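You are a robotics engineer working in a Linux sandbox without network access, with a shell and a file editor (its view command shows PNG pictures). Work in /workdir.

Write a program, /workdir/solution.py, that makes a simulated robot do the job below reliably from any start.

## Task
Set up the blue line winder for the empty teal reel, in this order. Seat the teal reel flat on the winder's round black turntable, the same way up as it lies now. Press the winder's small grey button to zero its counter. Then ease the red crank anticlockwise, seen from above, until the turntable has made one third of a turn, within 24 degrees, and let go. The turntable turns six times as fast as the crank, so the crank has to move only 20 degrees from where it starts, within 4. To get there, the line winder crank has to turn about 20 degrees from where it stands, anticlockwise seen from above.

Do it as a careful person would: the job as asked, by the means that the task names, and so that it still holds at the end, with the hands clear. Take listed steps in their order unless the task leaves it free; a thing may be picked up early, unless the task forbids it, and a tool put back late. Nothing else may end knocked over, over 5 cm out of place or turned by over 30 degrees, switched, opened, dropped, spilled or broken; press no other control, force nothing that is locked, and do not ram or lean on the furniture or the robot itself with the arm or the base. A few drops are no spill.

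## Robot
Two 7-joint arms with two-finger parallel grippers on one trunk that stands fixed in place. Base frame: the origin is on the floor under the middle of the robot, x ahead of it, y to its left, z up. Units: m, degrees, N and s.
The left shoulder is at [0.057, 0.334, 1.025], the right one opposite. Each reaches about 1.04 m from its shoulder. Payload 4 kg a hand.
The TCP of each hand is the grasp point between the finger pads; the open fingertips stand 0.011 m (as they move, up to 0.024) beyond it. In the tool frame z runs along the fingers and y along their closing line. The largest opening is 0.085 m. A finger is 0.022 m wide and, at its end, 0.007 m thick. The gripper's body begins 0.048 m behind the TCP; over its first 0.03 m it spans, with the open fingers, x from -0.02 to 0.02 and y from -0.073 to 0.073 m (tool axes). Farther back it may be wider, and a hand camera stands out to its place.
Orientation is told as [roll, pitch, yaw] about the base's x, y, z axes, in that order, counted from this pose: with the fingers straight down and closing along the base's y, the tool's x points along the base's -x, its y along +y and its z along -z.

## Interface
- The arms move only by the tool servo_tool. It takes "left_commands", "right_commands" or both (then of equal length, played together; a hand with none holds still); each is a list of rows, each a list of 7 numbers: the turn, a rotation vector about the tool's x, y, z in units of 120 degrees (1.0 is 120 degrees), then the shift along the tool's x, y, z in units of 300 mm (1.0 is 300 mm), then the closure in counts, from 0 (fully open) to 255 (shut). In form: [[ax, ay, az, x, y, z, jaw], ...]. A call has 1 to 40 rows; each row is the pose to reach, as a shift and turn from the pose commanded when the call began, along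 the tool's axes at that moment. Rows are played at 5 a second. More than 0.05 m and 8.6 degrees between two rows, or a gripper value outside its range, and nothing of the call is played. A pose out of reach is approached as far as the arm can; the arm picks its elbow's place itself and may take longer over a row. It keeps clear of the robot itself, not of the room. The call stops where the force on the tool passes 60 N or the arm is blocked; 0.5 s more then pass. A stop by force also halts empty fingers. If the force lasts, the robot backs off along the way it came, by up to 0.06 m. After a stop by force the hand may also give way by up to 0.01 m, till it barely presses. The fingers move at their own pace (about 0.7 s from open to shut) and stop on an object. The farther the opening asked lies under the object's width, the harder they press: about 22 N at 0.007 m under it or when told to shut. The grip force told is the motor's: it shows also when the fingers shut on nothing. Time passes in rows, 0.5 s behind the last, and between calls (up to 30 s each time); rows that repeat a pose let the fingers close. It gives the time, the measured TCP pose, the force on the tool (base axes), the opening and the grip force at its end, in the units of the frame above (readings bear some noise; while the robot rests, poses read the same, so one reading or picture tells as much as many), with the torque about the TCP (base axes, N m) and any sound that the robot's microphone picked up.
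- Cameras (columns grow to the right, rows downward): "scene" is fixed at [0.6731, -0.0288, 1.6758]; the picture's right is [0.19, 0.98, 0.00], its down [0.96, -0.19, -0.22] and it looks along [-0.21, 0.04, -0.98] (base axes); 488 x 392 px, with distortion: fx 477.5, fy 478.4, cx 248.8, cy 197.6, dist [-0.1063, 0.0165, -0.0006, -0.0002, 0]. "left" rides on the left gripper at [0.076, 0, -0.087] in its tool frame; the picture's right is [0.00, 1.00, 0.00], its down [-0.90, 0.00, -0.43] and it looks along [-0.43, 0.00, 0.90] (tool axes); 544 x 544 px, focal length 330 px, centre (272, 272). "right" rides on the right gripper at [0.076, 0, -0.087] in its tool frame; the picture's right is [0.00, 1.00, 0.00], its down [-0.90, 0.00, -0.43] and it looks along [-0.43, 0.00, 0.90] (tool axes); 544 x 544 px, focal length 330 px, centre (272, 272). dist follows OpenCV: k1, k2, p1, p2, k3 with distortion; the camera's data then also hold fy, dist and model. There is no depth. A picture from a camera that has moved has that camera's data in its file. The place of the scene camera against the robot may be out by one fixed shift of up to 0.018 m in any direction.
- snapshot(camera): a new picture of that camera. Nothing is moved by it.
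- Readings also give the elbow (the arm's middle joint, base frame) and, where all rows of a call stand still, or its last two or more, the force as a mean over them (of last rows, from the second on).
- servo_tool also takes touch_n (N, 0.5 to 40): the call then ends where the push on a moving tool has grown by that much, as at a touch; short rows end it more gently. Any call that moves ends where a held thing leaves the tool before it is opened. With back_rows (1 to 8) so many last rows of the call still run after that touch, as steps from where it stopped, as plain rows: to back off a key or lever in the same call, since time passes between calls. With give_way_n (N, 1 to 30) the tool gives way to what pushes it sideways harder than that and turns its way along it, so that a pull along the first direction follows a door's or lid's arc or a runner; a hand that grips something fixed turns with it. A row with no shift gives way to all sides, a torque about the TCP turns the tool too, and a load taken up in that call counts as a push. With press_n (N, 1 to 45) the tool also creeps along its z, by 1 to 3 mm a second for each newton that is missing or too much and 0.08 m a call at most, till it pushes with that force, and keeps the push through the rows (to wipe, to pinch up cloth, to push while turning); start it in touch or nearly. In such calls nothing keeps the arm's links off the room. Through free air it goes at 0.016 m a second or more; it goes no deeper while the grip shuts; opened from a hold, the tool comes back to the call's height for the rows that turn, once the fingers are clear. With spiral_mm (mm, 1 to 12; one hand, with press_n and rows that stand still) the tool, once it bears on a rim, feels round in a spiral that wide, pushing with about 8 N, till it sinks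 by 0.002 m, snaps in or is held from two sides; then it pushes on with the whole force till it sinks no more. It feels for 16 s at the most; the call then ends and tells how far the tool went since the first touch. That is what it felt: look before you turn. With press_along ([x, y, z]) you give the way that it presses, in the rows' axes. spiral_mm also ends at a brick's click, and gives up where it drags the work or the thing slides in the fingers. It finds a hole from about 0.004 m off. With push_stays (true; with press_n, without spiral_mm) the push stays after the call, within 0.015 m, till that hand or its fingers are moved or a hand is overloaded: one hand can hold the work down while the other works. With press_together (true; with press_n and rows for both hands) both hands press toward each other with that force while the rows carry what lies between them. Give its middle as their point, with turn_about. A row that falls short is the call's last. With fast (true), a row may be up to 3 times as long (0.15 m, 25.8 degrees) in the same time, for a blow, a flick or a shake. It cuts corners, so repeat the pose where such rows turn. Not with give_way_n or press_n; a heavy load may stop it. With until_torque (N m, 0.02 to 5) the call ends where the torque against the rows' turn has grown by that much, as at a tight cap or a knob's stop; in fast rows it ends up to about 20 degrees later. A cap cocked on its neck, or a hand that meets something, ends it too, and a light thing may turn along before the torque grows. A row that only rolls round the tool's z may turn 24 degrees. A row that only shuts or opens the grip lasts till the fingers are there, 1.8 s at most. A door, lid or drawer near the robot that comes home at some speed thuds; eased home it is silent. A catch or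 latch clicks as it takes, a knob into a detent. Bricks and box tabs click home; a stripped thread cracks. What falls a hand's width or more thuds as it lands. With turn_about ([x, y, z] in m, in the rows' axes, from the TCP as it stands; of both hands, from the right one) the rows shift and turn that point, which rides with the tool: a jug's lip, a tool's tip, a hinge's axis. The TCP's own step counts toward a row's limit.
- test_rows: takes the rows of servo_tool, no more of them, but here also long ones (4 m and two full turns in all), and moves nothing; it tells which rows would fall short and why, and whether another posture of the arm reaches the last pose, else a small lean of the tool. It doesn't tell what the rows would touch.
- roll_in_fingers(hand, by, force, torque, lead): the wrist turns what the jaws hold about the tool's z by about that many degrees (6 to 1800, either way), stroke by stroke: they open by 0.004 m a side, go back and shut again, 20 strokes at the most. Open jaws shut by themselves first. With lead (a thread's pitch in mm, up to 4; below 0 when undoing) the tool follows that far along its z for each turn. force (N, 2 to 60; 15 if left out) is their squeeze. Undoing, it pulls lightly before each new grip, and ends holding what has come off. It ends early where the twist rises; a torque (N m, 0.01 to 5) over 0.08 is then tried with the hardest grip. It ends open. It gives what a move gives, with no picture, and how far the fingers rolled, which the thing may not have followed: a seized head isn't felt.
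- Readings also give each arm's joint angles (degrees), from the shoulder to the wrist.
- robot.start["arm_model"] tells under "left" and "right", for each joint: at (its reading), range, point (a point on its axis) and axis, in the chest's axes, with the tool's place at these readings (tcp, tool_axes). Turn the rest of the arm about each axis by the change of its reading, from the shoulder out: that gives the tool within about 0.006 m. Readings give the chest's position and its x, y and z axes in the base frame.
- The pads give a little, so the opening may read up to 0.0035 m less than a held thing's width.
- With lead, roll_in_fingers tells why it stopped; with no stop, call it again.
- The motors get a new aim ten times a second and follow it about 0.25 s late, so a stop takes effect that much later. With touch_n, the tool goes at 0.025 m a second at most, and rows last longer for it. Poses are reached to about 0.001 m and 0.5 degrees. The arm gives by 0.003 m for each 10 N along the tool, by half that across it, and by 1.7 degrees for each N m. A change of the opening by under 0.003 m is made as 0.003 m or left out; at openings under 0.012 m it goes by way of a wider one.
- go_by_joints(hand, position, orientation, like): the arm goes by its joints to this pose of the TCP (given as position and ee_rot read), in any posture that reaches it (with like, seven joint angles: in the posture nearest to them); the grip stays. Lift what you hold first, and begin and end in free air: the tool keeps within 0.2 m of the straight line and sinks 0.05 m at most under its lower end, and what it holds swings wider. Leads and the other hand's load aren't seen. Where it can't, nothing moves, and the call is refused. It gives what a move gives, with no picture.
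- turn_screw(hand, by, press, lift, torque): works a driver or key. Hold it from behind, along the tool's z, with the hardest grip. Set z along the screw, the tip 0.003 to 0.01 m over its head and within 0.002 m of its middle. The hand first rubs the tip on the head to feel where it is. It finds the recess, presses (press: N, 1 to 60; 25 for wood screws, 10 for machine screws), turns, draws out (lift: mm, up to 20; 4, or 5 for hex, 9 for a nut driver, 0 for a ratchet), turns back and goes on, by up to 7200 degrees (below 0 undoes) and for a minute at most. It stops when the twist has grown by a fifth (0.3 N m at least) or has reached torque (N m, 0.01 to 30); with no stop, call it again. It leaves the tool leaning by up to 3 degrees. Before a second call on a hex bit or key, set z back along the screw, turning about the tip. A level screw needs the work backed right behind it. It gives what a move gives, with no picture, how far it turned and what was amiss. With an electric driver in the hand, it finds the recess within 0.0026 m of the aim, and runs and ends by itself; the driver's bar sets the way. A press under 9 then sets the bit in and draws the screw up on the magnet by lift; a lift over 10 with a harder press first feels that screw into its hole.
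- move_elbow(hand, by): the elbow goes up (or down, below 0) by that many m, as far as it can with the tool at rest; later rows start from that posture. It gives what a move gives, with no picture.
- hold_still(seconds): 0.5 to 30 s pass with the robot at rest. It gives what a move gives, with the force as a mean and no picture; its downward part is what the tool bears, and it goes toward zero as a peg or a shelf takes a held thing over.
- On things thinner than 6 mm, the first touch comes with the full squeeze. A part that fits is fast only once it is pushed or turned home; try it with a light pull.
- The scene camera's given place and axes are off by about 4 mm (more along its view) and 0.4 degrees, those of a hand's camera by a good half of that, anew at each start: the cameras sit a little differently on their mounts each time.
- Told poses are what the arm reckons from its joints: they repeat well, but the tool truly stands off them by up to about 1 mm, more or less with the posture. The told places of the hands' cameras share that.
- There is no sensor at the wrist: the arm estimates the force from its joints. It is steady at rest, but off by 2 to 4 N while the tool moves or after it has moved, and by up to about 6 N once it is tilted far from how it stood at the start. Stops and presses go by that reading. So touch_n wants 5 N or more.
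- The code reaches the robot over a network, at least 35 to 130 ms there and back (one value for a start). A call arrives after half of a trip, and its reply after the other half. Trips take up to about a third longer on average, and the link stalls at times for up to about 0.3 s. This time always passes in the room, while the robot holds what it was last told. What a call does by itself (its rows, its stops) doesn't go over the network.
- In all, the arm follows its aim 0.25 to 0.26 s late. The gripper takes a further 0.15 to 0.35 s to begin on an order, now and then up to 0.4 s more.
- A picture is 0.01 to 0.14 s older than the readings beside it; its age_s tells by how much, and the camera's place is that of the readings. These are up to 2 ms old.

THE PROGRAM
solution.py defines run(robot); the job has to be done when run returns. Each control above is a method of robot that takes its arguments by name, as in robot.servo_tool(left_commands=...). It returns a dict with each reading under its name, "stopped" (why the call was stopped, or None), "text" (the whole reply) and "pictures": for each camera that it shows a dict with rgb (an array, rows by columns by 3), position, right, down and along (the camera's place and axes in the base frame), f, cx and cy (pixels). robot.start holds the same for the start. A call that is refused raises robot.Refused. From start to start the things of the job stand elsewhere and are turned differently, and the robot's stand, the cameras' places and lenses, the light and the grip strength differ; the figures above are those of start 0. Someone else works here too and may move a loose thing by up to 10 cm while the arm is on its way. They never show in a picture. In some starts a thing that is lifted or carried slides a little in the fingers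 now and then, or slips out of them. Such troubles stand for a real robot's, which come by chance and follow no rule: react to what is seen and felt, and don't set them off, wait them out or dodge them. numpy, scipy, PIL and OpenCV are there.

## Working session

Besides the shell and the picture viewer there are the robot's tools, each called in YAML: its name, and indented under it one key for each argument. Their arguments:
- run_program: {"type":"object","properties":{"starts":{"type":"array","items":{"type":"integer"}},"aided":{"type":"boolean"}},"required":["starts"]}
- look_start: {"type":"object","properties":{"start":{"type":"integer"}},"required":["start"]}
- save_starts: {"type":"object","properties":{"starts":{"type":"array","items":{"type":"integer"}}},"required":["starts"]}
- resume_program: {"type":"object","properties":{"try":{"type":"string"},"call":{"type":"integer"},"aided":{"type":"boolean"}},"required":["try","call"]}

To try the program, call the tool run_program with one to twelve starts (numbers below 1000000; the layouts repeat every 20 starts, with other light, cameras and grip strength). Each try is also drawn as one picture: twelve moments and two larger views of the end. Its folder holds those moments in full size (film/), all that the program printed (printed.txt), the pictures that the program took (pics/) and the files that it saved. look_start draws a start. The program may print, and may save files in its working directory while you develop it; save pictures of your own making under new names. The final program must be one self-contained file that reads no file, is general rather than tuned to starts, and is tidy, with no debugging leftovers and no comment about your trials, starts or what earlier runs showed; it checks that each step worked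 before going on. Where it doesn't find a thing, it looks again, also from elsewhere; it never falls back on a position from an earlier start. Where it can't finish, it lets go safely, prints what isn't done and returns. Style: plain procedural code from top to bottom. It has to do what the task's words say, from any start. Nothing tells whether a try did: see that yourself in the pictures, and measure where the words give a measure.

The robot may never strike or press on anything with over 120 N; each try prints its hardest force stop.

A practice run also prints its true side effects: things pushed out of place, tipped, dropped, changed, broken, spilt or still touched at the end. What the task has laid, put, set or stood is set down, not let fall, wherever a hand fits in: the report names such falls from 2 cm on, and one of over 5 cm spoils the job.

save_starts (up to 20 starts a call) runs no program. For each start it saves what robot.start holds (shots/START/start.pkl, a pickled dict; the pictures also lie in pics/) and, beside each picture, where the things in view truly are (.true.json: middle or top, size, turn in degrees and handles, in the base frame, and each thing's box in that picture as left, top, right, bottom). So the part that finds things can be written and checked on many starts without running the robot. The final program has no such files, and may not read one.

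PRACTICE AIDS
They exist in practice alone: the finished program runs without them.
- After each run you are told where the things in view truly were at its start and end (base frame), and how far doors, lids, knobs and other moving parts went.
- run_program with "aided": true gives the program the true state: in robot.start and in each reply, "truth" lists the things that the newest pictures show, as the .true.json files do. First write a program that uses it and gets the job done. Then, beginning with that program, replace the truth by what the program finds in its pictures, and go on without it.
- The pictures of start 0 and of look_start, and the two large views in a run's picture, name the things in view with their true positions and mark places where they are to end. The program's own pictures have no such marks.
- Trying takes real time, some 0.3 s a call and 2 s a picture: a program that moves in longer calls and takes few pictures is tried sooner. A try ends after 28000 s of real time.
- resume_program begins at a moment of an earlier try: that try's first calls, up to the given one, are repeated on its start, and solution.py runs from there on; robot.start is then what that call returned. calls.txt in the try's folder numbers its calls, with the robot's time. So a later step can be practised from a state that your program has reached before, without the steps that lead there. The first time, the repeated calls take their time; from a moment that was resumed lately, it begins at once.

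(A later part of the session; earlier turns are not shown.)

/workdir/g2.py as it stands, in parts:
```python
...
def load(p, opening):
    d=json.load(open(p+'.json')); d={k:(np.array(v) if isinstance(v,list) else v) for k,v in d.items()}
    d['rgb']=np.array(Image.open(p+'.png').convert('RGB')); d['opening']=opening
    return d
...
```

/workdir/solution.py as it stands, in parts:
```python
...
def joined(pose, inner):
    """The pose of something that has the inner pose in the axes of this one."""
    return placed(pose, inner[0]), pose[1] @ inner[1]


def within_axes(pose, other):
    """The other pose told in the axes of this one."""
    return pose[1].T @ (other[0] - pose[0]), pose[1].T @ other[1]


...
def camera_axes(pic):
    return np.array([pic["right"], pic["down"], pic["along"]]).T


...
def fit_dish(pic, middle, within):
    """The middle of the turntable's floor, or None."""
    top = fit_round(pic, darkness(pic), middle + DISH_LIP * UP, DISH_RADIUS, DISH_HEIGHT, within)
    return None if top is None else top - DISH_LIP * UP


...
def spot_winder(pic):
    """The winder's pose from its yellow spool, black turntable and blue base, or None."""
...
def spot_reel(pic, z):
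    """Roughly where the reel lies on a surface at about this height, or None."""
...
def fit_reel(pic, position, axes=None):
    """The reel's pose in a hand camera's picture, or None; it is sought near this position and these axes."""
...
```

run_program:
  starts: [7046,21054,22055,23056,24057,25058,26059,27061,28062,29066,30067,31071]
  aided: false

```text
start 7046: the program ran to its end; ended at 116 s after 59 calls; force stops 0; side effects: none; picture: runs/019_start7046/film.png
truly, at the start (base frame, m): fly reel middle [0.678, 0.02, 0.783], turned -90.0 degrees; winder cradle top [0.82, 0.08, 0.794], turned -90.0 degrees; line winder zero button middle [0.765, -0.08, 0.792], slid to -0.0 (shut 0.0, open 0.003); line winder crank middle [0.809, -0.06, 0.854], turned to 0.0 degrees (shut 0.0, open 360.0); dubbing pick middle [0.644, 0.12, 0.764], turned -95.0 degrees; wax applicator middle [0.44, -0.14, 0.78], turned -90.0 degrees; whip finisher middle [0.653, 0.267, 0.764], turned -86.0 degrees; line wax tin middle [0.55, -0.15, 0.77], turned -90.0 degrees; resin head fly middle [0.724, 0.218, 0.775], turned -90.0 degrees; cork pad middle [0.74, 0.22, 0.766], turned -90.0 degrees; resin head fly middle [0.752, 0.218, 0.775], turned -90.0 degrees; fly reel middle [0.678, -0.11, 0.783], turned -90.0 degrees; bead head hook middle [0.632, 0.415, 0.762], turned -180.0 degrees
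truly, at the end (base frame, m): fly reel middle [0.818, 0.082, 0.817], turned 33.0 degrees; winder cradle top [0.82, 0.08, 0.794], turned 32.0 degrees; line winder zero button middle [0.765, -0.08, 0.792], slid to -0.0 (shut 0.0, open 0.003); line winder crank middle [0.811, -0.071, 0.854], turned to 20.3 degrees (shut 0.0, open 360.0); whip finisher middle [0.653, 0.267, 0.764], turned -86.0 degrees; bead head hook middle [0.632, 0.415, 0.762], turned -180.0 degrees; ultraviolet torch switch middle [0.745, 0.368, 0.792], turned to -18.0 degrees (shut -18.0, open 18.0); bead head hook middle [0.632, 0.475, 0.762], turned -180.0 degrees; line wax tin middle [0.55, -0.15, 0.77], turned -90.0 degrees; wax applicator middle [0.44, -0.14, 0.78], turned -90.0 degrees; ultraviolet torch middle [0.745, 0.37, 0.773], turned -15.0 degrees; resin head fly middle [0.724, 0.218, 0.775], turned -90.0 degrees; dubbing pick middle [0.644, 0.12, 0.764], turned -95.0 degrees; bead head hook middle [0.632, 0.535, 0.762], turned -180.0 degrees; resin head fly middle [0.752, 0.218, 0.775], turned -90.0 degrees; cork pad middle [0.74, 0.22, 0.766], turned -90.0 degrees
truly, parts that move: line winder zero button slides from 0 (shut) to 3 (open) mm: -0 at the start, -0 to 3 on the way, -0 at the end; line winder crank turns from 0 (shut) to 360 (open) degrees: 0 at the start, -0.1 to 20.3 on the way, 20.3 at the end; ultraviolet torch switch turns from -18 (shut) to 18 (open) degrees: -18 at the start, -18 to -18 on the way, -18 at the end; line winder supply spool turns from 0 (shut) to 360 (open) degrees: 0 at the start, -1 to 162.6 on the way, 162.3 at the end; line winder cradle turns from 0 (shut) to 360 (open) degrees: 0 at the start, -0.8 to 122 on the way, 121.7 at the end

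start 21054: the program ran to its end; ended at 119 s after 59 calls; force stops 0; side effects: none; picture: runs/019_start21054/film.png
truly, at the start (base frame, m): fly reel middle [0.678, 0.07, 0.783], turned -90.0 degrees; winder cradle top [0.82, 0.13, 0.794], turned -90.0 degrees; line winder zero button middle [0.765, -0.03, 0.792], slid to -0.0 (shut 0.0, open 0.003); line winder crank middle [0.809, -0.01, 0.854], turned to 0.0 degrees (shut 0.0, open 360.0); wax applicator middle [0.44, -0.09, 0.78], turned -90.0 degrees; dubbing pick middle [0.644, 0.17, 0.764], turned -95.0 degrees; line wax tin middle [0.55, -0.1, 0.77], turned -90.0 degrees; whip finisher middle [0.653, 0.317, 0.764], turned -86.0 degrees; resin head fly middle [0.724, 0.268, 0.775], turned -90.0 degrees; fly reel middle [0.678, -0.06, 0.783], turned -90.0 degrees
truly, at the end (base frame, m): fly reel middle [0.819, 0.132, 0.817], turned 27.0 degrees; winder cradle top [0.82, 0.13, 0.794], turned 27.0 degrees; line winder zero button middle [0.765, -0.03, 0.792], slid to -0.0 (shut 0.0, open 0.003); line winder crank middle [0.811, -0.021, 0.854], turned to 19.5 degrees (shut 0.0, open 360.0); whip finisher middle [0.653, 0.317, 0.764], turned -86.0 degrees; bead head hook middle [0.632, 0.465, 0.762], turned -180.0 degrees; resin head fly middle [0.724, 0.268, 0.775], turned -90.0 degrees; dubbing pick middle [0.644, 0.17, 0.764], turned -95.0 degrees; ultraviolet torch switch middle [0.745, 0.418, 0.792], turned to -18.0 degrees (shut -18.0, open 18.0); resin head fly middle [0.752, 0.268, 0.775], turned -90.0 degrees; cork pad middle [0.74, 0.27, 0.766], turned -90.0 degrees; ultraviolet torch middle [0.745, 0.42, 0.773], turned -15.0 degrees; bead head hook middle [0.632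, 0.525, 0.762], turned -180.0 degrees; line wax tin middle [0.55, -0.1, 0.77], turned -90.0 degrees; wax applicator middle [0.44, -0.09, 0.78], turned -90.0 degrees
truly, parts that move: line winder zero button slides from 0 (shut) to 3 (open) mm: -0 at the start, -0 to 3 on the way, -0 at the end; line winder crank turns from 0 (shut) to 360 (open) degrees: 0 at the start, -0.2 to 19.5 on the way, 19.5 at the end; ultraviolet torch switch turns from -18 (shut) to 18 (open) degrees: -18 at the start, -18 to -18 on the way, -18 at the end; line winder supply spool turns from 0 (shut) to 360 (open) degrees: 0 at the start, -1.7 to 155.7 on the way, 155.7 at the end; line winder cradle turns from 0 (shut) to 360 (open) degrees: 0 at the start, -1.2 to 116.8 on the way, 116.7 at the end

start 22055: the program ran to its end; ended at 114 s after 59 calls; force stops 0; side effects: none; picture: runs/019_start22055/film.png
truly, at the start (base frame, m): fly reel middle [0.578, 0.07, 0.783], turned -90.0 degrees; winder cradle top [0.72, 0.13, 0.794], turned -90.0 degrees; line winder zero button middle [0.665, -0.03, 0.792], slid to -0.0 (shut 0.0, open 0.003); line winder crank middle [0.709, -0.01, 0.854], turned to 0.0 degrees (shut 0.0, open 360.0); line wax tin middle [0.45, -0.1, 0.77], turned -90.0 degrees; wax applicator middle [0.34, -0.09, 0.78], turned -90.0 degrees; fly reel middle [0.578, -0.06, 0.783], turned -90.0 degrees; dubbing pick middle [0.544, 0.17, 0.764], turned -95.0 degrees; whip finisher middle [0.552, 0.317, 0.764], turned -86.0 degrees; resin head fly middle [0.623, 0.268, 0.775], turned -90.0 degrees; resin head fly middle [0.651, 0.268, 0.775], turned -90.0 degrees; cork pad middle [0.64, 0.27, 0.766], turned -90.0 degrees; line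 winder cradle middle [0.72, 0.13, 0.794], turned to 0.0 degrees (shut 0.0, open 360.0)
truly, at the end (base frame, m): fly reel middle [0.718, 0.132, 0.817], turned 30.0 degrees; winder cradle top [0.72, 0.13, 0.794], turned 30.0 degrees; line winder zero button middle [0.665, -0.03, 0.792], slid to -0.0 (shut 0.0, open 0.003); line winder crank middle [0.711, -0.021, 0.854], turned to 20.1 degrees (shut 0.0, open 360.0); ultraviolet torch switch middle [0.644, 0.418, 0.792], turned to -18.0 degrees (shut -18.0, open 18.0); whip finisher middle [0.552, 0.317, 0.764], turned -86.0 degrees; resin head fly middle [0.623, 0.268, 0.775], turned -90.0 degrees; resin head fly middle [0.651, 0.268, 0.775], turned -90.0 degrees; cork pad middle [0.64, 0.27, 0.766], turned -90.0 degrees; ultraviolet torch middle [0.645, 0.42, 0.773], turned -15.0 degrees; bead head hook middle [0.532, 0.465, 0.762], turned -180.0 degrees; dubbing pick middle [0.544, 0.17, 0.764], turned -95.0 degrees; bead head hook middle [0.532, 0.525, 0.762], turned -180.0 degrees; hook hone middle [0.77, 0.3, 0.768], turned -10.0 degrees; line winder cradle middle [0.72, 0.13, 0.794], turned to 120.4 degrees (shut 0.0, open 360.0); line wax tin middle [0.45, -0.1, 0.77], turned -90.0 degrees
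truly, parts that move: line winder zero button slides from 0 (shut) to 3 (open) mm: -0 at the start, -0 to 3 on the way, -0 at the end; line winder crank turns from 0 (shut) to 360 (open) degrees: 0 at the start, 0 to 20.1 on the way, 20.1 at the end; line winder cradle turns from 0 (shut) to 360 (open) degrees: 0 at the start, 0 to 120.4 on the way, 120.4 at the end; ultraviolet torch switch turns from -18 (shut) to 18 (open) degrees: -18 at the start, -18 to -18 on the way, -18 at the end; drying wheel clip disc turns from 0 (shut) to 360 (open) degrees: -0 at the start, -0 to -0 on the way, -0 at the end; line winder supply spool turns from 0 (shut) to 360 (open) degrees: 0 at the start, 0 to 160.6 on the way, 160.6 at the end

start 23056: the program ran to its end; ended at 116 s after 61 calls; force stops 0; side effects: none; picture: runs/019_start23056/film.png
truly, at the start (base frame, m): fly reel middle [0.628, 0.07, 0.783], turned -90.0 degrees; winder cradle top [0.77, 0.13, 0.794], turned -90.0 degrees; line winder zero button middle [0.715, -0.03, 0.792], slid to -0.0 (shut 0.0, open 0.003); line winder crank middle [0.759, -0.01, 0.854], turned to 0.0 degrees (shut 0.0, open 360.0); wax applicator middle [0.39, -0.09, 0.78], turned -90.0 degrees; line wax tin middle [0.5, -0.1, 0.77], turned -90.0 degrees; dubbing pick middle [0.594, 0.17, 0.764], turned -95.0 degrees; fly reel middle [0.628, -0.06, 0.783], turned -90.0 degrees; whip finisher middle [0.602, 0.317, 0.764], turned -86.0 degrees; resin head fly middle [0.673, 0.268, 0.775], turned -90.0 degrees; cork pad middle [0.69, 0.27, 0.766], turned -90.0 degrees; resin head fly middle [0.701, 0.268, 0.775], turned -90.0 degrees; line winder cradle middle [0.77, 0.13, 0.794], turned to 0.0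 degrees (shut 0.0, open 360.0); line winder supply spool middle [0.83, 0.08, 0.854], turned to 0.0 degrees (shut 0.0, open 360.0)
truly, at the end (base frame, m): fly reel middle [0.769, 0.133, 0.817], turned 27.0 degrees; winder cradle top [0.77, 0.13, 0.794], turned 27.0 degrees; line winder zero button middle [0.715, -0.03, 0.792], slid to -0.0 (shut 0.0, open 0.003); line winder crank middle [0.761, -0.02, 0.854], turned to 19.5 degrees (shut 0.0, open 360.0); whip finisher middle [0.602, 0.317, 0.764], turned -86.0 degrees; ultraviolet torch switch middle [0.694, 0.418, 0.792], turned to -18.0 degrees (shut -18.0, open 18.0); resin head fly middle [0.673, 0.268, 0.775], turned -90.0 degrees; bead head hook middle [0.582, 0.465, 0.762], turned -180.0 degrees; dubbing pick middle [0.594, 0.17, 0.764], turned -95.0 degrees; resin head fly middle [0.701, 0.268, 0.775], turned -90.0 degrees; cork pad middle [0.69, 0.27, 0.766], turned -90.0 degrees; ultraviolet torch middle [0.695, 0.42, 0.773], turned -15.0 degrees; bead head hook middle [0.582, 0.525, 0.762], turned -180.0 degrees; line wax tin middle [0.5, -0.1, 0.77], turned -90.0 degrees; bead head hook middle [0.582, 0.585, 0.762], turned -180.0 degrees; wax applicator middle [0.39, -0.09, 0.78], turned -90.0 degrees
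truly, parts that move: line winder zero button slides from 0 (shut) to 3 (open) mm: -0 at the start, -0 to 3 on the way, -0 at the end; line winder crank turns from 0 (shut) to 360 (open) degrees: 0 at the start, -0.4 to 19.5 on the way, 19.5 at the end; line winder cradle turns from 0 (shut) to 360 (open) degrees: 0 at the start, -2.4 to 116.8 on the way, 116.8 at the end; line winder supply spool turns from 0 (shut) to 360 (open) degrees: 0 at the start, -3.2 to 155.7 on the way, 155.7 at the end; ultraviolet torch switch turns from -18 (shut) to 18 (open) degrees: -18 at the start, -18 to -18 on the way, -18 at the end; drying wheel clip disc turns from 0 (shut) to 360 (open) degrees: -0 at the start, -0 to -0 on the way, -0 at the end

start 24057: the program ran to its end; ended at 116 s after 59 calls; force stops 0; side effects: none; picture: runs/019_start24057/film.png
truly, at the start (base frame, m): fly reel middle [0.678, 0.07, 0.783], turned -90.0 degrees; winder cradle top [0.82, 0.13, 0.794], turned -90.0 degrees; line winder zero button middle [0.765, -0.03, 0.792], slid to -0.0 (shut 0.0, open 0.003); line winder crank middle [0.809, -0.01, 0.854], turned to 0.0 degrees (shut 0.0, open 360.0); wax applicator middle [0.44, -0.09, 0.78], turned -90.0 degrees; line wax tin middle [0.55, -0.1, 0.77], turned -90.0 degrees; fly reel middle [0.678, -0.06, 0.783], turned -90.0 degrees; dubbing pick middle [0.644, 0.17, 0.764], turned -95.0 degrees; whip finisher middle [0.653, 0.317, 0.764], turned -86.0 degrees
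truly, at the end (base frame, m): fly reel middle [0.819, 0.133, 0.817], turned 27.0 degrees; winder cradle top [0.82, 0.13, 0.794], turned 28.0 degrees; line winder zero button middle [0.765, -0.03, 0.792], slid to -0.0 (shut 0.0, open 0.003); line winder crank middle [0.811, -0.021, 0.854], turned to 19.7 degrees (shut 0.0, open 360.0); whip finisher middle [0.653, 0.317, 0.764], turned -86.0 degrees; resin head fly middle [0.724, 0.268, 0.775], turned -90.0 degrees; dubbing pick middle [0.644, 0.17, 0.764], turned -95.0 degrees; ultraviolet torch switch middle [0.745, 0.418, 0.792], turned to -18.0 degrees (shut -18.0, open 18.0); resin head fly middle [0.752, 0.268, 0.775], turned -90.0 degrees; cork pad middle [0.74, 0.27, 0.766], turned -90.0 degrees; ultraviolet torch middle [0.745, 0.42, 0.773], turned -15.0 degrees; bead head hook middle [0.632, 0.525, 0.762], turned -180.0 degrees; line wax tin middle [0.55, -0.1, 0.77], turned -90.0 degrees; wax applicator middle [0.44, -0.09, 0.78], turned -90.0 degrees
truly, parts that move: line winder zero button slides from 0 (shut) to 3 (open) mm: -0 at the start, -0 to 3 on the way, -0 at the end; line winder crank turns from 0 (shut) to 360 (open) degrees: 0 at the start, -0.2 to 20 on the way, 19.7 at the end; ultraviolet torch switch turns from -18 (shut) to 18 (open) degrees: -18 at the start, -18 to -18 on the way, -18 at the end; line winder supply spool turns from 0 (shut) to 360 (open) degrees: 0 at the start, -1.3 to 159.8 on the way, 157.7 at the end; line winder cradle turns from 0 (shut) to 360 (open) degrees: 0 at the start, -1 to 119.8 on the way, 118.2 at the end

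start 25058: the program ran to its end; ended at 112 s after 59 calls; force stops 0; side effects: none; picture: runs/019_start25058/film.png
truly, at the start (base frame, m): fly reel middle [0.578, 0.07, 0.783], turned -90.0 degrees; winder cradle top [0.72, 0.13, 0.794], turned -90.0 degrees; line winder zero button middle [0.665, -0.03, 0.792], slid to -0.0 (shut 0.0, open 0.003); line winder crank middle [0.709, -0.01, 0.854], turned to 0.0 degrees (shut 0.0, open 360.0); line wax tin middle [0.45, -0.1, 0.77], turned -90.0 degrees; wax applicator middle [0.34, -0.09, 0.78], turned -90.0 degrees; fly reel middle [0.578, -0.06, 0.783], turned -90.0 degrees; dubbing pick middle [0.544, 0.17, 0.764], turned -95.0 degrees; whip finisher middle [0.553, 0.317, 0.764], turned -86.0 degrees; resin head fly middle [0.624, 0.268, 0.775], turned -90.0 degrees; resin head fly middle [0.652, 0.268, 0.775], turned -90.0 degrees; cork pad middle [0.64, 0.27, 0.766], turned -90.0 degrees; line winder cradle middle [0.72, 0.13, 0.794], turned to 0.0 degrees (shut 0.0, open 360.0); bead head hook middle [0.532, 0.465, 0.762], turned -180.0 degrees; line winder supply spool middle [0.78, 0.08, 0.854], turned to 0.0 degrees (shut 0.0, open 360.0); ultraviolet torch middle [0.645, 0.42, 0.773], turned -15.0 degrees
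truly, at the end (base frame, m): fly reel middle [0.718, 0.132, 0.817], turned 31.0 degrees; winder cradle top [0.72, 0.13, 0.794], turned 31.0 degrees; line winder zero button middle [0.665, -0.03, 0.792], slid to -0.0 (shut 0.0, open 0.003); line winder crank middle [0.711, -0.021, 0.854], turned to 20.1 degrees (shut 0.0, open 360.0); whip finisher middle [0.553, 0.317, 0.764], turned -86.0 degrees; resin head fly middle [0.624, 0.268, 0.775], turned -90.0 degrees; resin head fly middle [0.652, 0.268, 0.775], turned -90.0 degrees; cork pad middle [0.64, 0.27, 0.766], turned -90.0 degrees; ultraviolet torch middle [0.645, 0.42, 0.773], turned -15.0 degrees; dubbing pick middle [0.544, 0.17, 0.764], turned -95.0 degrees; hook hone middle [0.77, 0.3, 0.768], turned -10.0 degrees; line winder cradle middle [0.72, 0.13, 0.794], turned to 120.7 degrees (shut 0.0, open 360.0); line wax tin middle [0.45, -0.1, 0.77], turned -90.0 degrees; line winder supply spool middle [0.78, 0.08, 0.854], turned to 161.0 degrees (shut 0.0, open 360.0); fly reel middle [0.578, -0.06, 0.783], turned -90.0 degrees
truly, parts that move: line winder zero button slides from 0 (shut) to 3 (open) mm: -0 at the start, -0 to 3 on the way, -0 at the end; line winder crank turns from 0 (shut) to 360 (open) degrees: 0 at the start, 0 to 20.1 on the way, 20.1 at the end; line winder cradle turns from 0 (shut) to 360 (open) degrees: 0 at the start, 0 to 120.8 on the way, 120.7 at the end; line winder supply spool turns from 0 (shut) to 360 (open) degrees: 0 at the start, 0 to 161.1 on the way, 161 at the end; drying wheel clip disc turns from 0 (shut) to 360 (open) degrees: -0 at the start, -0 to -0 on the way, -0 at the end; ultraviolet torch switch turns from -18 (shut) to 18 (open) degrees: -18 at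 the start, -18 to -18 on the way, -18 at the end

start 26059: the program ran to its end; ended at 116 s after 59 calls; force stops 0; side effects: none; picture: runs/019_start26059/film.png
truly, at the start (base frame, m): fly reel middle [0.578, 0.07, 0.783], turned -90.0 degrees; winder cradle top [0.72, 0.13, 0.794], turned -90.0 degrees; line winder zero button middle [0.665, -0.03, 0.792], slid to -0.0 (shut 0.0, open 0.003); line winder crank middle [0.709, -0.01, 0.854], turned to 0.0 degrees (shut 0.0, open 360.0); dubbing pick middle [0.544, 0.17, 0.764], turned -95.0 degrees; line wax tin middle [0.45, -0.1, 0.77], turned -90.0 degrees; wax applicator middle [0.34, -0.09, 0.78], turned -90.0 degrees; resin head fly middle [0.624, 0.268, 0.775], turned -90.0 degrees; fly reel middle [0.578, -0.06, 0.783], turned -90.0 degrees; whip finisher middle [0.553, 0.317, 0.764], turned -86.0 degrees; resin head fly middle [0.652, 0.268, 0.775], turned -90.0 degrees; cork pad middle [0.64, 0.27, 0.766], turned -90.0 degrees; line winder cradle middle [0.72, 0.13, 0.794], turned to 0.0 degrees (shut 0.0, open 360.0); line winder supply spool middle [0.78, 0.08, 0.854], turned to 0.0 degrees (shut 0.0, open 360.0)
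truly, at the end (base frame, m): fly reel middle [0.718, 0.132, 0.817], turned 30.0 degrees; winder cradle top [0.72, 0.13, 0.794], turned 30.0 degrees; line winder zero button middle [0.665, -0.03, 0.792], slid to -0.0 (shut 0.0, open 0.003); line winder crank middle [0.711, -0.021, 0.854], turned to 20.0 degrees (shut 0.0, open 360.0); ultraviolet torch switch middle [0.645, 0.418, 0.792], turned to -18.0 degrees (shut -18.0, open 18.0); whip finisher middle [0.553, 0.317, 0.764], turned -86.0 degrees; resin head fly middle [0.624, 0.268, 0.775], turned -90.0 degrees; resin head fly middle [0.652, 0.268, 0.775], turned -90.0 degrees; cork pad middle [0.64, 0.27, 0.766], turned -90.0 degrees; ultraviolet torch middle [0.645, 0.42, 0.773], turned -15.0 degrees; bead head hook middle [0.532, 0.465, 0.762], turned -180.0 degrees; dubbing pick middle [0.544, 0.17, 0.764], turned -95.0 degrees; bead head hook middle [0.532, 0.525, 0.762], turned -180.0 degrees; hook hone middle [0.77, 0.3, 0.768], turned -10.0 degrees; line winder cradle middle [0.72, 0.13, 0.794], turned to 119.7 degrees (shut 0.0, open 360.0); line wax tin middle [0.45, -0.1, 0.77], turned -90.0 degrees
truly, parts that move: line winder zero button slides from 0 (shut) to 3 (open) mm: -0 at the start, -0 to 3 on the way, -0 at the end; line winder crank turns from 0 (shut) to 360 (open) degrees: 0 at the start, -0.3 to 20 on the way, 20 at the end; line winder cradle turns from 0 (shut) to 360 (open) degrees: 0 at the start, -1.6 to 119.9 on the way, 119.7 at the end; line winder supply spool turns from 0 (shut) to 360 (open) degrees: 0 at the start, -2.1 to 159.9 on the way, 159.6 at the end; ultraviolet torch switch turns from -18 (shut) to 18 (open) degrees: -18 at the start, -18 to -18 on the way,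 -18 at the end; drying wheel clip disc turns from 0 (shut) to 360 (open) degrees: -0 at the start, -0 to -0 on the way, -0 at the end

start 27061: the program ran to its end; ended at 118 s after 59 calls; force stops 0; side effects: none; picture: runs/019_start27061/film.png
truly, at the start (base frame, m): fly reel middle [0.678, 0.02, 0.783], turned -90.0 degrees; winder cradle top [0.82, 0.08, 0.794], turned -90.0 degrees; line winder zero button middle [0.765, -0.08, 0.792], slid to -0.0 (shut 0.0, open 0.003); line winder crank middle [0.809, -0.06, 0.854], turned to 0.0 degrees (shut 0.0, open 360.0); wax applicator middle [0.44, -0.14, 0.78], turned -90.0 degrees; line wax tin middle [0.55, -0.15, 0.77], turned -90.0 degrees; fly reel middle [0.678, -0.11, 0.783], turned -90.0 degrees; dubbing pick middle [0.644, 0.12, 0.764], turned -95.0 degrees; whip finisher middle [0.653, 0.267, 0.764], turned -86.0 degrees
truly, at the end (base frame, m): fly reel middle [0.818, 0.083, 0.817], turned 32.0 degrees; winder cradle top [0.82, 0.08, 0.794], turned 32.0 degrees; line winder zero button middle [0.765, -0.08, 0.792], slid to -0.0 (shut 0.0, open 0.003); line winder crank middle [0.811, -0.071, 0.854], turned to 20.4 degrees (shut 0.0, open 360.0); whip finisher middle [0.653, 0.267, 0.764], turned -86.0 degrees; bead head hook middle [0.632, 0.415, 0.762], turned -180.0 degrees; ultraviolet torch switch middle [0.745, 0.368, 0.792], turned to -18.0 degrees (shut -18.0, open 18.0); bead head hook middle [0.632, 0.475, 0.762], turned -180.0 degrees; line wax tin middle [0.55, -0.15, 0.77], turned -90.0 degrees; wax applicator middle [0.44, -0.14, 0.78], turned -90.0 degrees; ultraviolet torch middle [0.745, 0.37, 0.773], turned -15.0 degrees; resin head fly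 middle [0.724, 0.218, 0.775], turned -90.0 degrees; dubbing pick middle [0.644, 0.12, 0.764], turned -95.0 degrees; resin head fly middle [0.752, 0.218, 0.775], turned -90.0 degrees; cork pad middle [0.74, 0.22, 0.766], turned -90.0 degrees; fly reel middle [0.678, -0.11, 0.783], turned -90.0 degrees
truly, parts that move: line winder zero button slides from 0 (shut) to 3 (open) mm: -0 at the start, -0 to 3 on the way, -0 at the end; line winder crank turns from 0 (shut) to 360 (open) degrees: 0 at the start, -0.1 to 20.4 on the way, 20.4 at the end; ultraviolet torch switch turns from -18 (shut) to 18 (open) degrees: -18 at the start, -18 to -18 on the way, -18 at the end; line winder supply spool turns from 0 (shut) to 360 (open) degrees: 0 at the start, -0.7 to 163.1 on the way, 163.1 at the end; line winder cradle turns from 0 (shut) to 360 (open) degrees: 0 at the start, -0.5 to 122.3 on the way, 122.3 at the end

start 28062: the program ran to its end; ended at 115 s after 59 calls; force stops 0; side effects: none; picture: runs/019_start28062/film.png
truly, at the start (base frame, m): fly reel middle [0.628, 0.02, 0.783], turned -90.0 degrees; winder cradle top [0.77, 0.08, 0.794], turned -90.0 degrees; line winder zero button middle [0.715, -0.08, 0.792], slid to -0.0 (shut 0.0, open 0.003); line winder crank middle [0.759, -0.06, 0.854], turned to 0.0 degrees (shut 0.0, open 360.0); dubbing pick middle [0.594, 0.12, 0.764], turned -95.0 degrees; wax applicator middle [0.39, -0.14, 0.78], turned -90.0 degrees; whip finisher middle [0.603, 0.267, 0.764], turned -86.0 degrees; resin head fly middle [0.674, 0.218, 0.775], turned -90.0 degrees; line wax tin middle [0.5, -0.15, 0.77], turned -90.0 degrees; cork pad middle [0.69, 0.22, 0.766], turned -90.0 degrees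; resin head fly middle [0.702, 0.218, 0.775], turned -90.0 degrees; fly reel middle [0.628, -0.11, 0.783], turned -90.0 degrees; bead head hook middle [0.582, 0.415, 0.762], turned -180.0 degrees; line winder cradle middle [0.77, 0.08, 0.794], turned to 0.0 degrees (shut 0.0, open 360.0); ultraviolet torch switch middle [0.695, 0.368, 0.792], turned to -18.0 degrees (shut -18.0, open 18.0); ultraviolet torch middle [0.695, 0.37, 0.773], turned -15.0 degrees
truly, at the end (base frame, m): fly reel middle [0.769, 0.082, 0.817], turned 27.0 degrees; winder cradle top [0.77, 0.08, 0.794], turned 26.0 degrees; line winder zero button middle [0.715, -0.08, 0.792], slid to -0.0 (shut 0.0, open 0.003); line winder crank middle [0.761, -0.071, 0.854], turned to 19.4 degrees (shut 0.0, open 360.0); whip finisher middle [0.603, 0.267, 0.764], turned -86.0 degrees; ultraviolet torch switch middle [0.695, 0.368, 0.792], turned to -18.0 degrees (shut -18.0, open 18.0); bead head hook middle [0.582, 0.415, 0.762], turned -180.0 degrees; ultraviolet torch middle [0.695, 0.37, 0.773], turned -15.0 degrees; resin head fly middle [0.674, 0.218, 0.775], turned -90.0 degrees; line wax tin middle [0.5, -0.15, 0.77], turned -90.0 degrees; rotary vise cam lever middle [0.74, 0.611, 0.925], turned to 70.0 degrees (shut 0.0, open 70.0); resin head fly middle [0.702, 0.218, 0.775], turned -90.0 degrees; cork pad middle [0.69, 0.22, 0.766], turned -90.0 degrees; dubbing pick middle [0.594, 0.12, 0.764], turned -95.0 degrees; rotary vise crank middle [0.73, 0.652, 0.947], turned to 0.0 degrees (shut 0.0, open 360.0); wax applicator middle [0.39, -0.14, 0.78], turned -90.0 degrees
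truly, parts that move: line winder zero button slides from 0 (shut) to 3 (open) mm: -0 at the start, -0 to 3 on the way, -0 at the end; line winder crank turns from 0 (shut) to 360 (open) degrees: 0 at the start, -0.1 to 19.5 on the way, 19.4 at the end; line winder cradle turns from 0 (shut) to 360 (open) degrees: 0 at the start, -0.8 to 116.9 on the way, 116.1 at the end; ultraviolet torch switch turns from -18 (shut) to 18 (open) degrees: -18 at the start, -18 to -18 on the way, -18 at the end; rotary vise cam lever turns from 0 (shut) to 70 (open) degrees: 70 at the start, 70 to 70 on the way, 70 at the end; line winder supply spool turns from 0 (shut) to 360 (open) degrees: 0 at the start, -1.1 to 155.9 on the way, 154.9 at the end; rotary vise crank turns from 0 (shut) to 360 (open) degrees: 0 at the start, 0 to 0 on the way, 0 at the end

start 29066: the program ran to its end; ended at 120 s after 59 calls; force stops 0; side effects: none; picture: runs/019_start29066/film.png
truly, at the start (base frame, m): fly reel middle [0.678, 0.02, 0.783], turned -90.0 degrees; winder cradle top [0.82, 0.08, 0.794], turned -90.0 degrees; line winder zero button middle [0.765, -0.08, 0.792], slid to -0.0 (shut 0.0, open 0.003); line winder crank middle [0.809, -0.06, 0.854], turned to 0.0 degrees (shut 0.0, open 360.0); wax applicator middle [0.44, -0.14, 0.78], turned -90.0 degrees; line wax tin middle [0.55, -0.15, 0.77], turned -90.0 degrees; fly reel middle [0.678, -0.11, 0.783], turned -90.0 degrees; dubbing pick middle [0.644, 0.12, 0.764], turned -95.0 degrees; whip finisher middle [0.653, 0.267, 0.764], turned -86.0 degrees
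truly, at the end (base frame, m): fly reel middle [0.818, 0.082, 0.817], turned 31.0 degrees; winder cradle top [0.82, 0.08, 0.794], turned 32.0 degrees; line winder zero button middle [0.765, -0.08, 0.792], slid to -0.0 (shut 0.0, open 0.003); line winder crank middle [0.811, -0.071, 0.854], turned to 20.3 degrees (shut 0.0, open 360.0); whip finisher middle [0.653, 0.267, 0.764], turned -86.0 degrees; ultraviolet torch switch middle [0.745, 0.368, 0.792], turned to -18.0 degrees (shut -18.0, open 18.0); line wax tin middle [0.55, -0.15, 0.77], turned -90.0 degrees; wax applicator middle [0.44, -0.14, 0.78], turned -90.0 degrees; ultraviolet torch middle [0.745, 0.37, 0.773], turned -15.0 degrees; resin head fly middle [0.724, 0.218, 0.775], turned -90.0 degrees; dubbing pick middle [0.644, 0.12, 0.764], turned -95.0 degrees; resin head fly middle [0.752, 0.218, 0.775], turned -90.0 degrees; cork pad middle [0.74, 0.22, 0.766], turned -90.0 degrees; fly reel middle [0.678, -0.11, 0.783], turned -90.0 degrees
truly, parts that move: line winder zero button slides from 0 (shut) to 3 (open) mm: -0 at the start, -0 to 3 on the way, -0 at the end; line winder crank turns from 0 (shut) to 360 (open) degrees: 0 at the start, -0.3 to 20.3 on the way, 20.3 at the end; ultraviolet torch switch turns from -18 (shut) to 18 (open) degrees: -18 at the start, -18 to -18 on the way, -18 at the end; line winder supply spool turns from 0 (shut) to 360 (open) degrees: 0 at the start, -2 to 162.3 on the way, 162.3 at the end; line winder cradle turns from 0 (shut) to 360 (open) degrees: 0 at the start, -1.5 to 121.7 on the way, 121.7 at the end

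start 30067: the program ran to its end; ended at 123 s after 61 calls; force stops 0; side effects: none; picture: runs/019_start30067/film.png
truly, at the start (base frame, m): fly reel middle [0.628, 0.02, 0.783], turned -90.0 degrees; winder cradle top [0.77, 0.08, 0.794], turned -90.0 degrees; line winder zero button middle [0.715, -0.08, 0.792], slid to -0.0 (shut 0.0, open 0.003); line winder crank middle [0.759, -0.06, 0.854], turned to 0.0 degrees (shut 0.0, open 360.0); line wax tin middle [0.5, -0.15, 0.77], turned -90.0 degrees; wax applicator middle [0.39, -0.14, 0.78], turned -90.0 degrees; fly reel middle [0.628, -0.11, 0.783], turned -90.0 degrees; dubbing pick middle [0.594, 0.12, 0.764], turned -95.0 degrees; whip finisher middle [0.603, 0.267, 0.764], turned -86.0 degrees; resin head fly middle [0.674, 0.218, 0.775], turned -90.0 degrees; cork pad middle [0.69, 0.22, 0.766], turned -90.0 degrees; resin head fly middle [0.702, 0.218, 0.775], turned -90.0 degrees; bead head hook middle [0.582, 0.415, 0.762], turned -180.0 degrees
truly, at the end (base frame, m): fly reel middle [0.769, 0.082, 0.817], turned 28.0 degrees; winder cradle top [0.77, 0.08, 0.794], turned 29.0 degrees; line winder zero button middle [0.715, -0.08, 0.792], slid to -0.0 (shut 0.0, open 0.003); line winder crank middle [0.761, -0.071, 0.854], turned to 19.8 degrees (shut 0.0, open 360.0); whip finisher middle [0.603, 0.267, 0.764], turned -86.0 degrees; ultraviolet torch switch middle [0.695, 0.368, 0.792], turned to -18.0 degrees (shut -18.0, open 18.0); bead head hook middle [0.582, 0.415, 0.762], turned -180.0 degrees; ultraviolet torch middle [0.695, 0.37, 0.773], turned -15.0 degrees; bead head hook middle [0.582, 0.475, 0.762], turned -180.0 degrees; resin head fly middle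 [0.674, 0.218, 0.775], turned -90.0 degrees; resin head fly middle [0.702, 0.218, 0.775], turned -90.0 degrees; line wax tin middle [0.5, -0.15, 0.77], turned -90.0 degrees; cork pad middle [0.69, 0.22, 0.766], turned -90.0 degrees; dubbing pick middle [0.594, 0.12, 0.764], turned -95.0 degrees; bead head hook middle [0.582, 0.535, 0.762], turned -180.0 degrees; wax applicator middle [0.39, -0.14, 0.78], turned -90.0 degrees
truly, parts that move: line winder zero button slides from 0 (shut) to 3 (open) mm: -0 at the start, -0 to 3 on the way, -0 at the end; line winder crank turns from 0 (shut) to 360 (open) degrees: 0 at the start, 0 to 19.8 on the way, 19.8 at the end; ultraviolet torch switch turns from -18 (shut) to 18 (open) degrees: -18 at the start, -18 to -18 on the way, -18 at the end; rotary vise crank turns from 0 (shut) to 360 (open) degrees: 0 at the start, 0 to 0 on the way, 0 at the end; line winder supply spool turns from 0 (shut) to 360 (open) degrees: 0 at the start, 0 to 158.1 on the way, 158.1 at the end; line winder cradle turns from 0 (shut) to 360 (open) degrees: 0 at the start, 0 to 118.5 on the way, 118.5 at the end

start 31071: the program ran to its end; ended at 118 s after 59 calls; force stops 0; side effects: none; picture: runs/019_start31071/film.png
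truly, at the start (base frame, m): fly reel middle [0.678, 0.02, 0.783], turned -90.0 degrees; winder cradle top [0.82, 0.08, 0.794], turned -90.0 degrees; line winder zero button middle [0.765, -0.08, 0.792], slid to -0.0 (shut 0.0, open 0.003); line winder crank middle [0.809, -0.06, 0.854], turned to 0.0 degrees (shut 0.0, open 360.0); wax applicator middle [0.44, -0.14, 0.78], turned -90.0 degrees; line wax tin middle [0.55, -0.15, 0.77], turned -90.0 degrees; dubbing pick middle [0.644, 0.12, 0.764], turned -95.0 degrees; fly reel middle [0.678, -0.11, 0.783], turned -90.0 degrees; whip finisher middle [0.653, 0.267, 0.764], turned -86.0 degrees; resin head fly middle [0.724, 0.218, 0.775], turned -90.0 degrees; cork pad middle [0.74, 0.22, 0.766], turned -90.0 degrees; resin head fly middle [0.752, 0.218, 0.775], turned -90.0 degrees
truly, at the end (base frame, m): fly reel middle [0.819, 0.082, 0.817], turned 25.0 degrees; winder cradle top [0.82, 0.08, 0.794], turned 25.0 degrees; line winder zero button middle [0.765, -0.08, 0.792], slid to -0.0 (shut 0.0, open 0.003); line winder crank middle [0.81, -0.07, 0.854], turned to 19.2 degrees (shut 0.0, open 360.0); whip finisher middle [0.653, 0.267, 0.764], turned -86.0 degrees; bead head hook middle [0.632, 0.415, 0.762], turned -180.0 degrees; ultraviolet torch switch middle [0.745, 0.368, 0.792], turned to -18.0 degrees (shut -18.0, open 18.0); bead head hook middle [0.632, 0.475, 0.762], turned -180.0 degrees; line wax tin middle [0.55, -0.15, 0.77], turned -90.0 degrees; wax applicator middle [0.44, -0.14, 0.78], turned -90.0 degrees; ultraviolet torch middle [0.745, 0.37, 0.773], turned -15.0 degrees; resin head fly middle [0.724, 0.218, 0.775], turned -90.0 degrees; dubbing pick middle [0.644, 0.12, 0.764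], turned -95.0 degrees; bead head hook middle [0.632, 0.535, 0.762], turned -180.0 degrees; resin head fly middle [0.752, 0.218, 0.775], turned -90.0 degrees; cork pad middle [0.74, 0.22, 0.766], turned -90.0 degrees
truly, parts that move: line winder zero button slides from 0 (shut) to 3 (open) mm: -0 at the start, -0 to 3 on the way, -0 at the end; line winder crank turns from 0 (shut) to 360 (open) degrees: 0 at the start, -0.5 to 19.3 on the way, 19.2 at the end; ultraviolet torch switch turns from -18 (shut) to 18 (open) degrees: -18 at the start, -18 to -18 on the way, -18 at the end; line winder supply spool turns from 0 (shut) to 360 (open) degrees: 0 at the start, -4.2 to 154.5 on the way, 153.4 at the end; line winder cradle turns from 0 (shut) to 360 (open) degrees: 0 at the start, -3.1 to 115.9 on the way, 115.1 at the end
```

```bash
cd /workdir && wc -c runs/019_*/printed.txt | tail -1; cmp solution.py runs/019_start31071/solution.py && echo same_file
cat > g6.py <<'EOF'
import glob, os, numpy as np
import solution as S
from g2 import load
for run in sorted(glob.glob('runs/019_*'))+['runs/018_start11050','runs/018_start13052']:
    files=sorted(f[:-4] for f in glob.glob(run+'/pics/*_left.png'))[2:]
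    w=S.spot_winder(load(files[0],0.085)); dish=S.fit_dish(load(files[1],0.085),w[0],0.008)
    pic=load(files[3],0.085); reel=S.fit_reel(pic,S.spot_reel(pic,dish[2]-S.BASE_HEIGHT/2))
    cam=lambda p:(p['position'],S.camera_axes(p))
    pic=load(files[5],0.009); reel=S.fit_reel(pic,*reel); held=S.within_axes(cam(pic),reel); out=[]
    for f in files[6:-2]:
        pic=load(f,0.009); r=S.fit_reel(pic,*S.joined(cam(pic),held)); new=S.within_axes(cam(pic),r)
        ang=np.degrees(S.Rotation.from_matrix(held[1].T@new[1]).magnitude())
        out.append(f"{np.linalg.norm(new[0]-held[0])*1000:.1f}mm/{ang:.1f}"); held=new
    print(run[5:],len(open(run+'/calls.txt').readlines()),'calls; change of reel in hand between pictures:',*out)
EOF
python3 g6.py; for s in 23056 30067; do sed -n '27,40p;47,58p' runs/019_start$s/calls.txt | awk '{printf "%s:%s:%s ",$1,$2,substr($4,1,2)}'; echo; done
```

```text
0 total
same_file
019_start21054 59 calls; change of reel in hand between pictures: 0.2mm/0.4 0.2mm/0.1 0.4mm/0.3 0.6mm/0.4
019_start22055 59 calls; change of reel in hand between pictures: 0.0mm/0.2 5.2mm/1.1 0.7mm/0.1 0.5mm/0.4
019_start23056 61 calls; change of reel in hand between pictures: 0.0mm/0.2 0.1mm/0.0 1.4mm/5.4 0.1mm/0.1 0.2mm/0.4
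019_start24057 59 calls; change of reel in hand between pictures: 0.2mm/0.2 0.2mm/0.1 0.6mm/0.6 0.1mm/0.2
019_start25058 59 calls; change of reel in hand between pictures: 0.4mm/0.2 0.2mm/0.1 0.5mm/0.5 0.3mm/0.4
019_start26059 59 calls; change of reel in hand between pictures: 0.1mm/0.3 0.1mm/0.1 0.6mm/0.4 0.2mm/0.3
019_start27061 59 calls; change of reel in hand between pictures: 0.1mm/0.3 0.1mm/0.3 0.4mm/0.4 0.1mm/0.2
019_start28062 59 calls; change of reel in hand between pictures: 0.1mm/0.2 0.0mm/0.1 0.4mm/0.4 0.5mm/0.6
019_start29066 59 calls; change of reel in hand between pictures: 0.1mm/0.1 0.2mm/0.1 0.8mm/0.5 0.3mm/0.4
019_start30067 61 calls; change of reel in hand between pictures: 6.6mm/8.6 0.4mm/0.2 0.5mm/0.1 0.1mm/0.0 0.6mm/1.0
019_start31071 59 calls; change of reel in hand between pictures: 0.2mm/0.1 0.1mm/0.1 0.6mm/0.5 0.3mm/0.5
019_start7046 59 calls; change of reel in hand between pictures: 0.1mm/0.3 0.1mm/0.1 0.2mm/0.2 0.6mm/0.5
018_start11050 61 calls; change of reel in hand between pictures: 0.1mm/0.2 0.0mm/0.1 1.4mm/3.6 0.1mm/0.1 0.1mm/0.2
018_start13052 61 calls; change of reel in hand between pictures: 3.5mm/4.1 0.0mm/0.1 0.8mm/2.9 0.3mm/0.1 0.4mm/0.3
27:52.0:se 28:52.1:sn 29:55.6:se 30:55.7:sn 31:57.0:se 32:57.1:sn 33:61.0:se 34:61.1:sn 35:63.0:se 36:64.8:se 37:66.4:se 38:66.5:sn 39:70.0:se 40:73.4:se 47:88.5:se 48:88.5:sn 49:90.3:se 50:92.7:se 51:94.5:se 52:99.5:se 53:99.6:sn 54:101.7:se 55:103.3:se 56:105.0:se 57:105.1:sn 58:109.0:se 
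27:56.9:se 28:57.0:sn 29:60.6:se 30:60.8:sn 31:62.1:se 32:62.2:sn 33:65.8:se 34:65.9:sn 35:67.9:se 36:69.7:se 37:71.4:se 38:71.5:sn 39:75.3:se 40:78.6:se 47:94.3:se 48:94.5:sn 49:96.2:se 50:98.7:se 51:100.8:se 52:105.8:se 53:106.0:sn 54:108.1:se 55:109.8:se 56:111.5:se 57:111.7:sn 58:115.3:se 
```

View /workdir/runs/019_start30067/film.png

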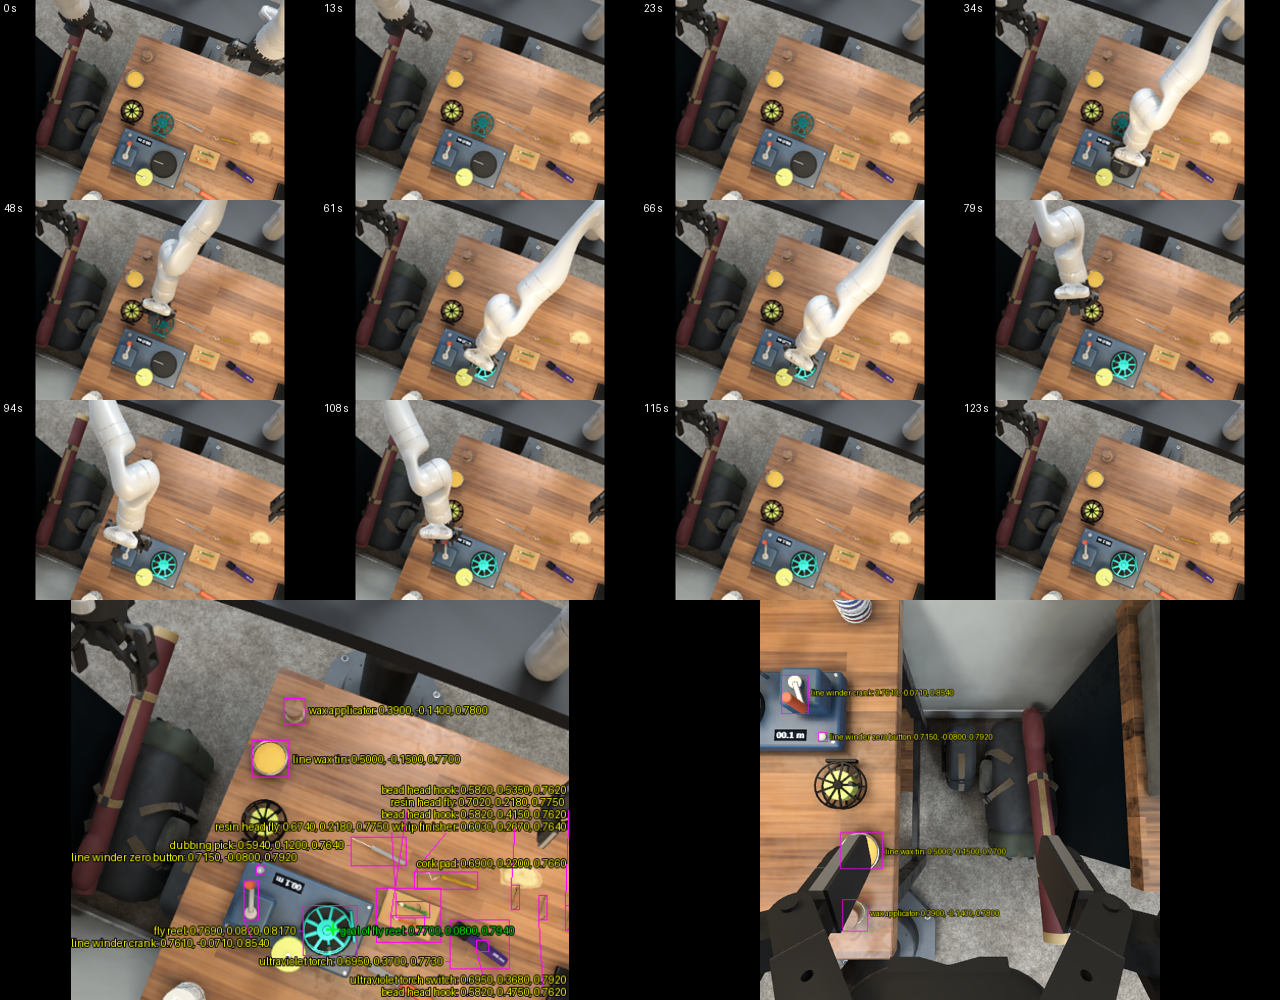

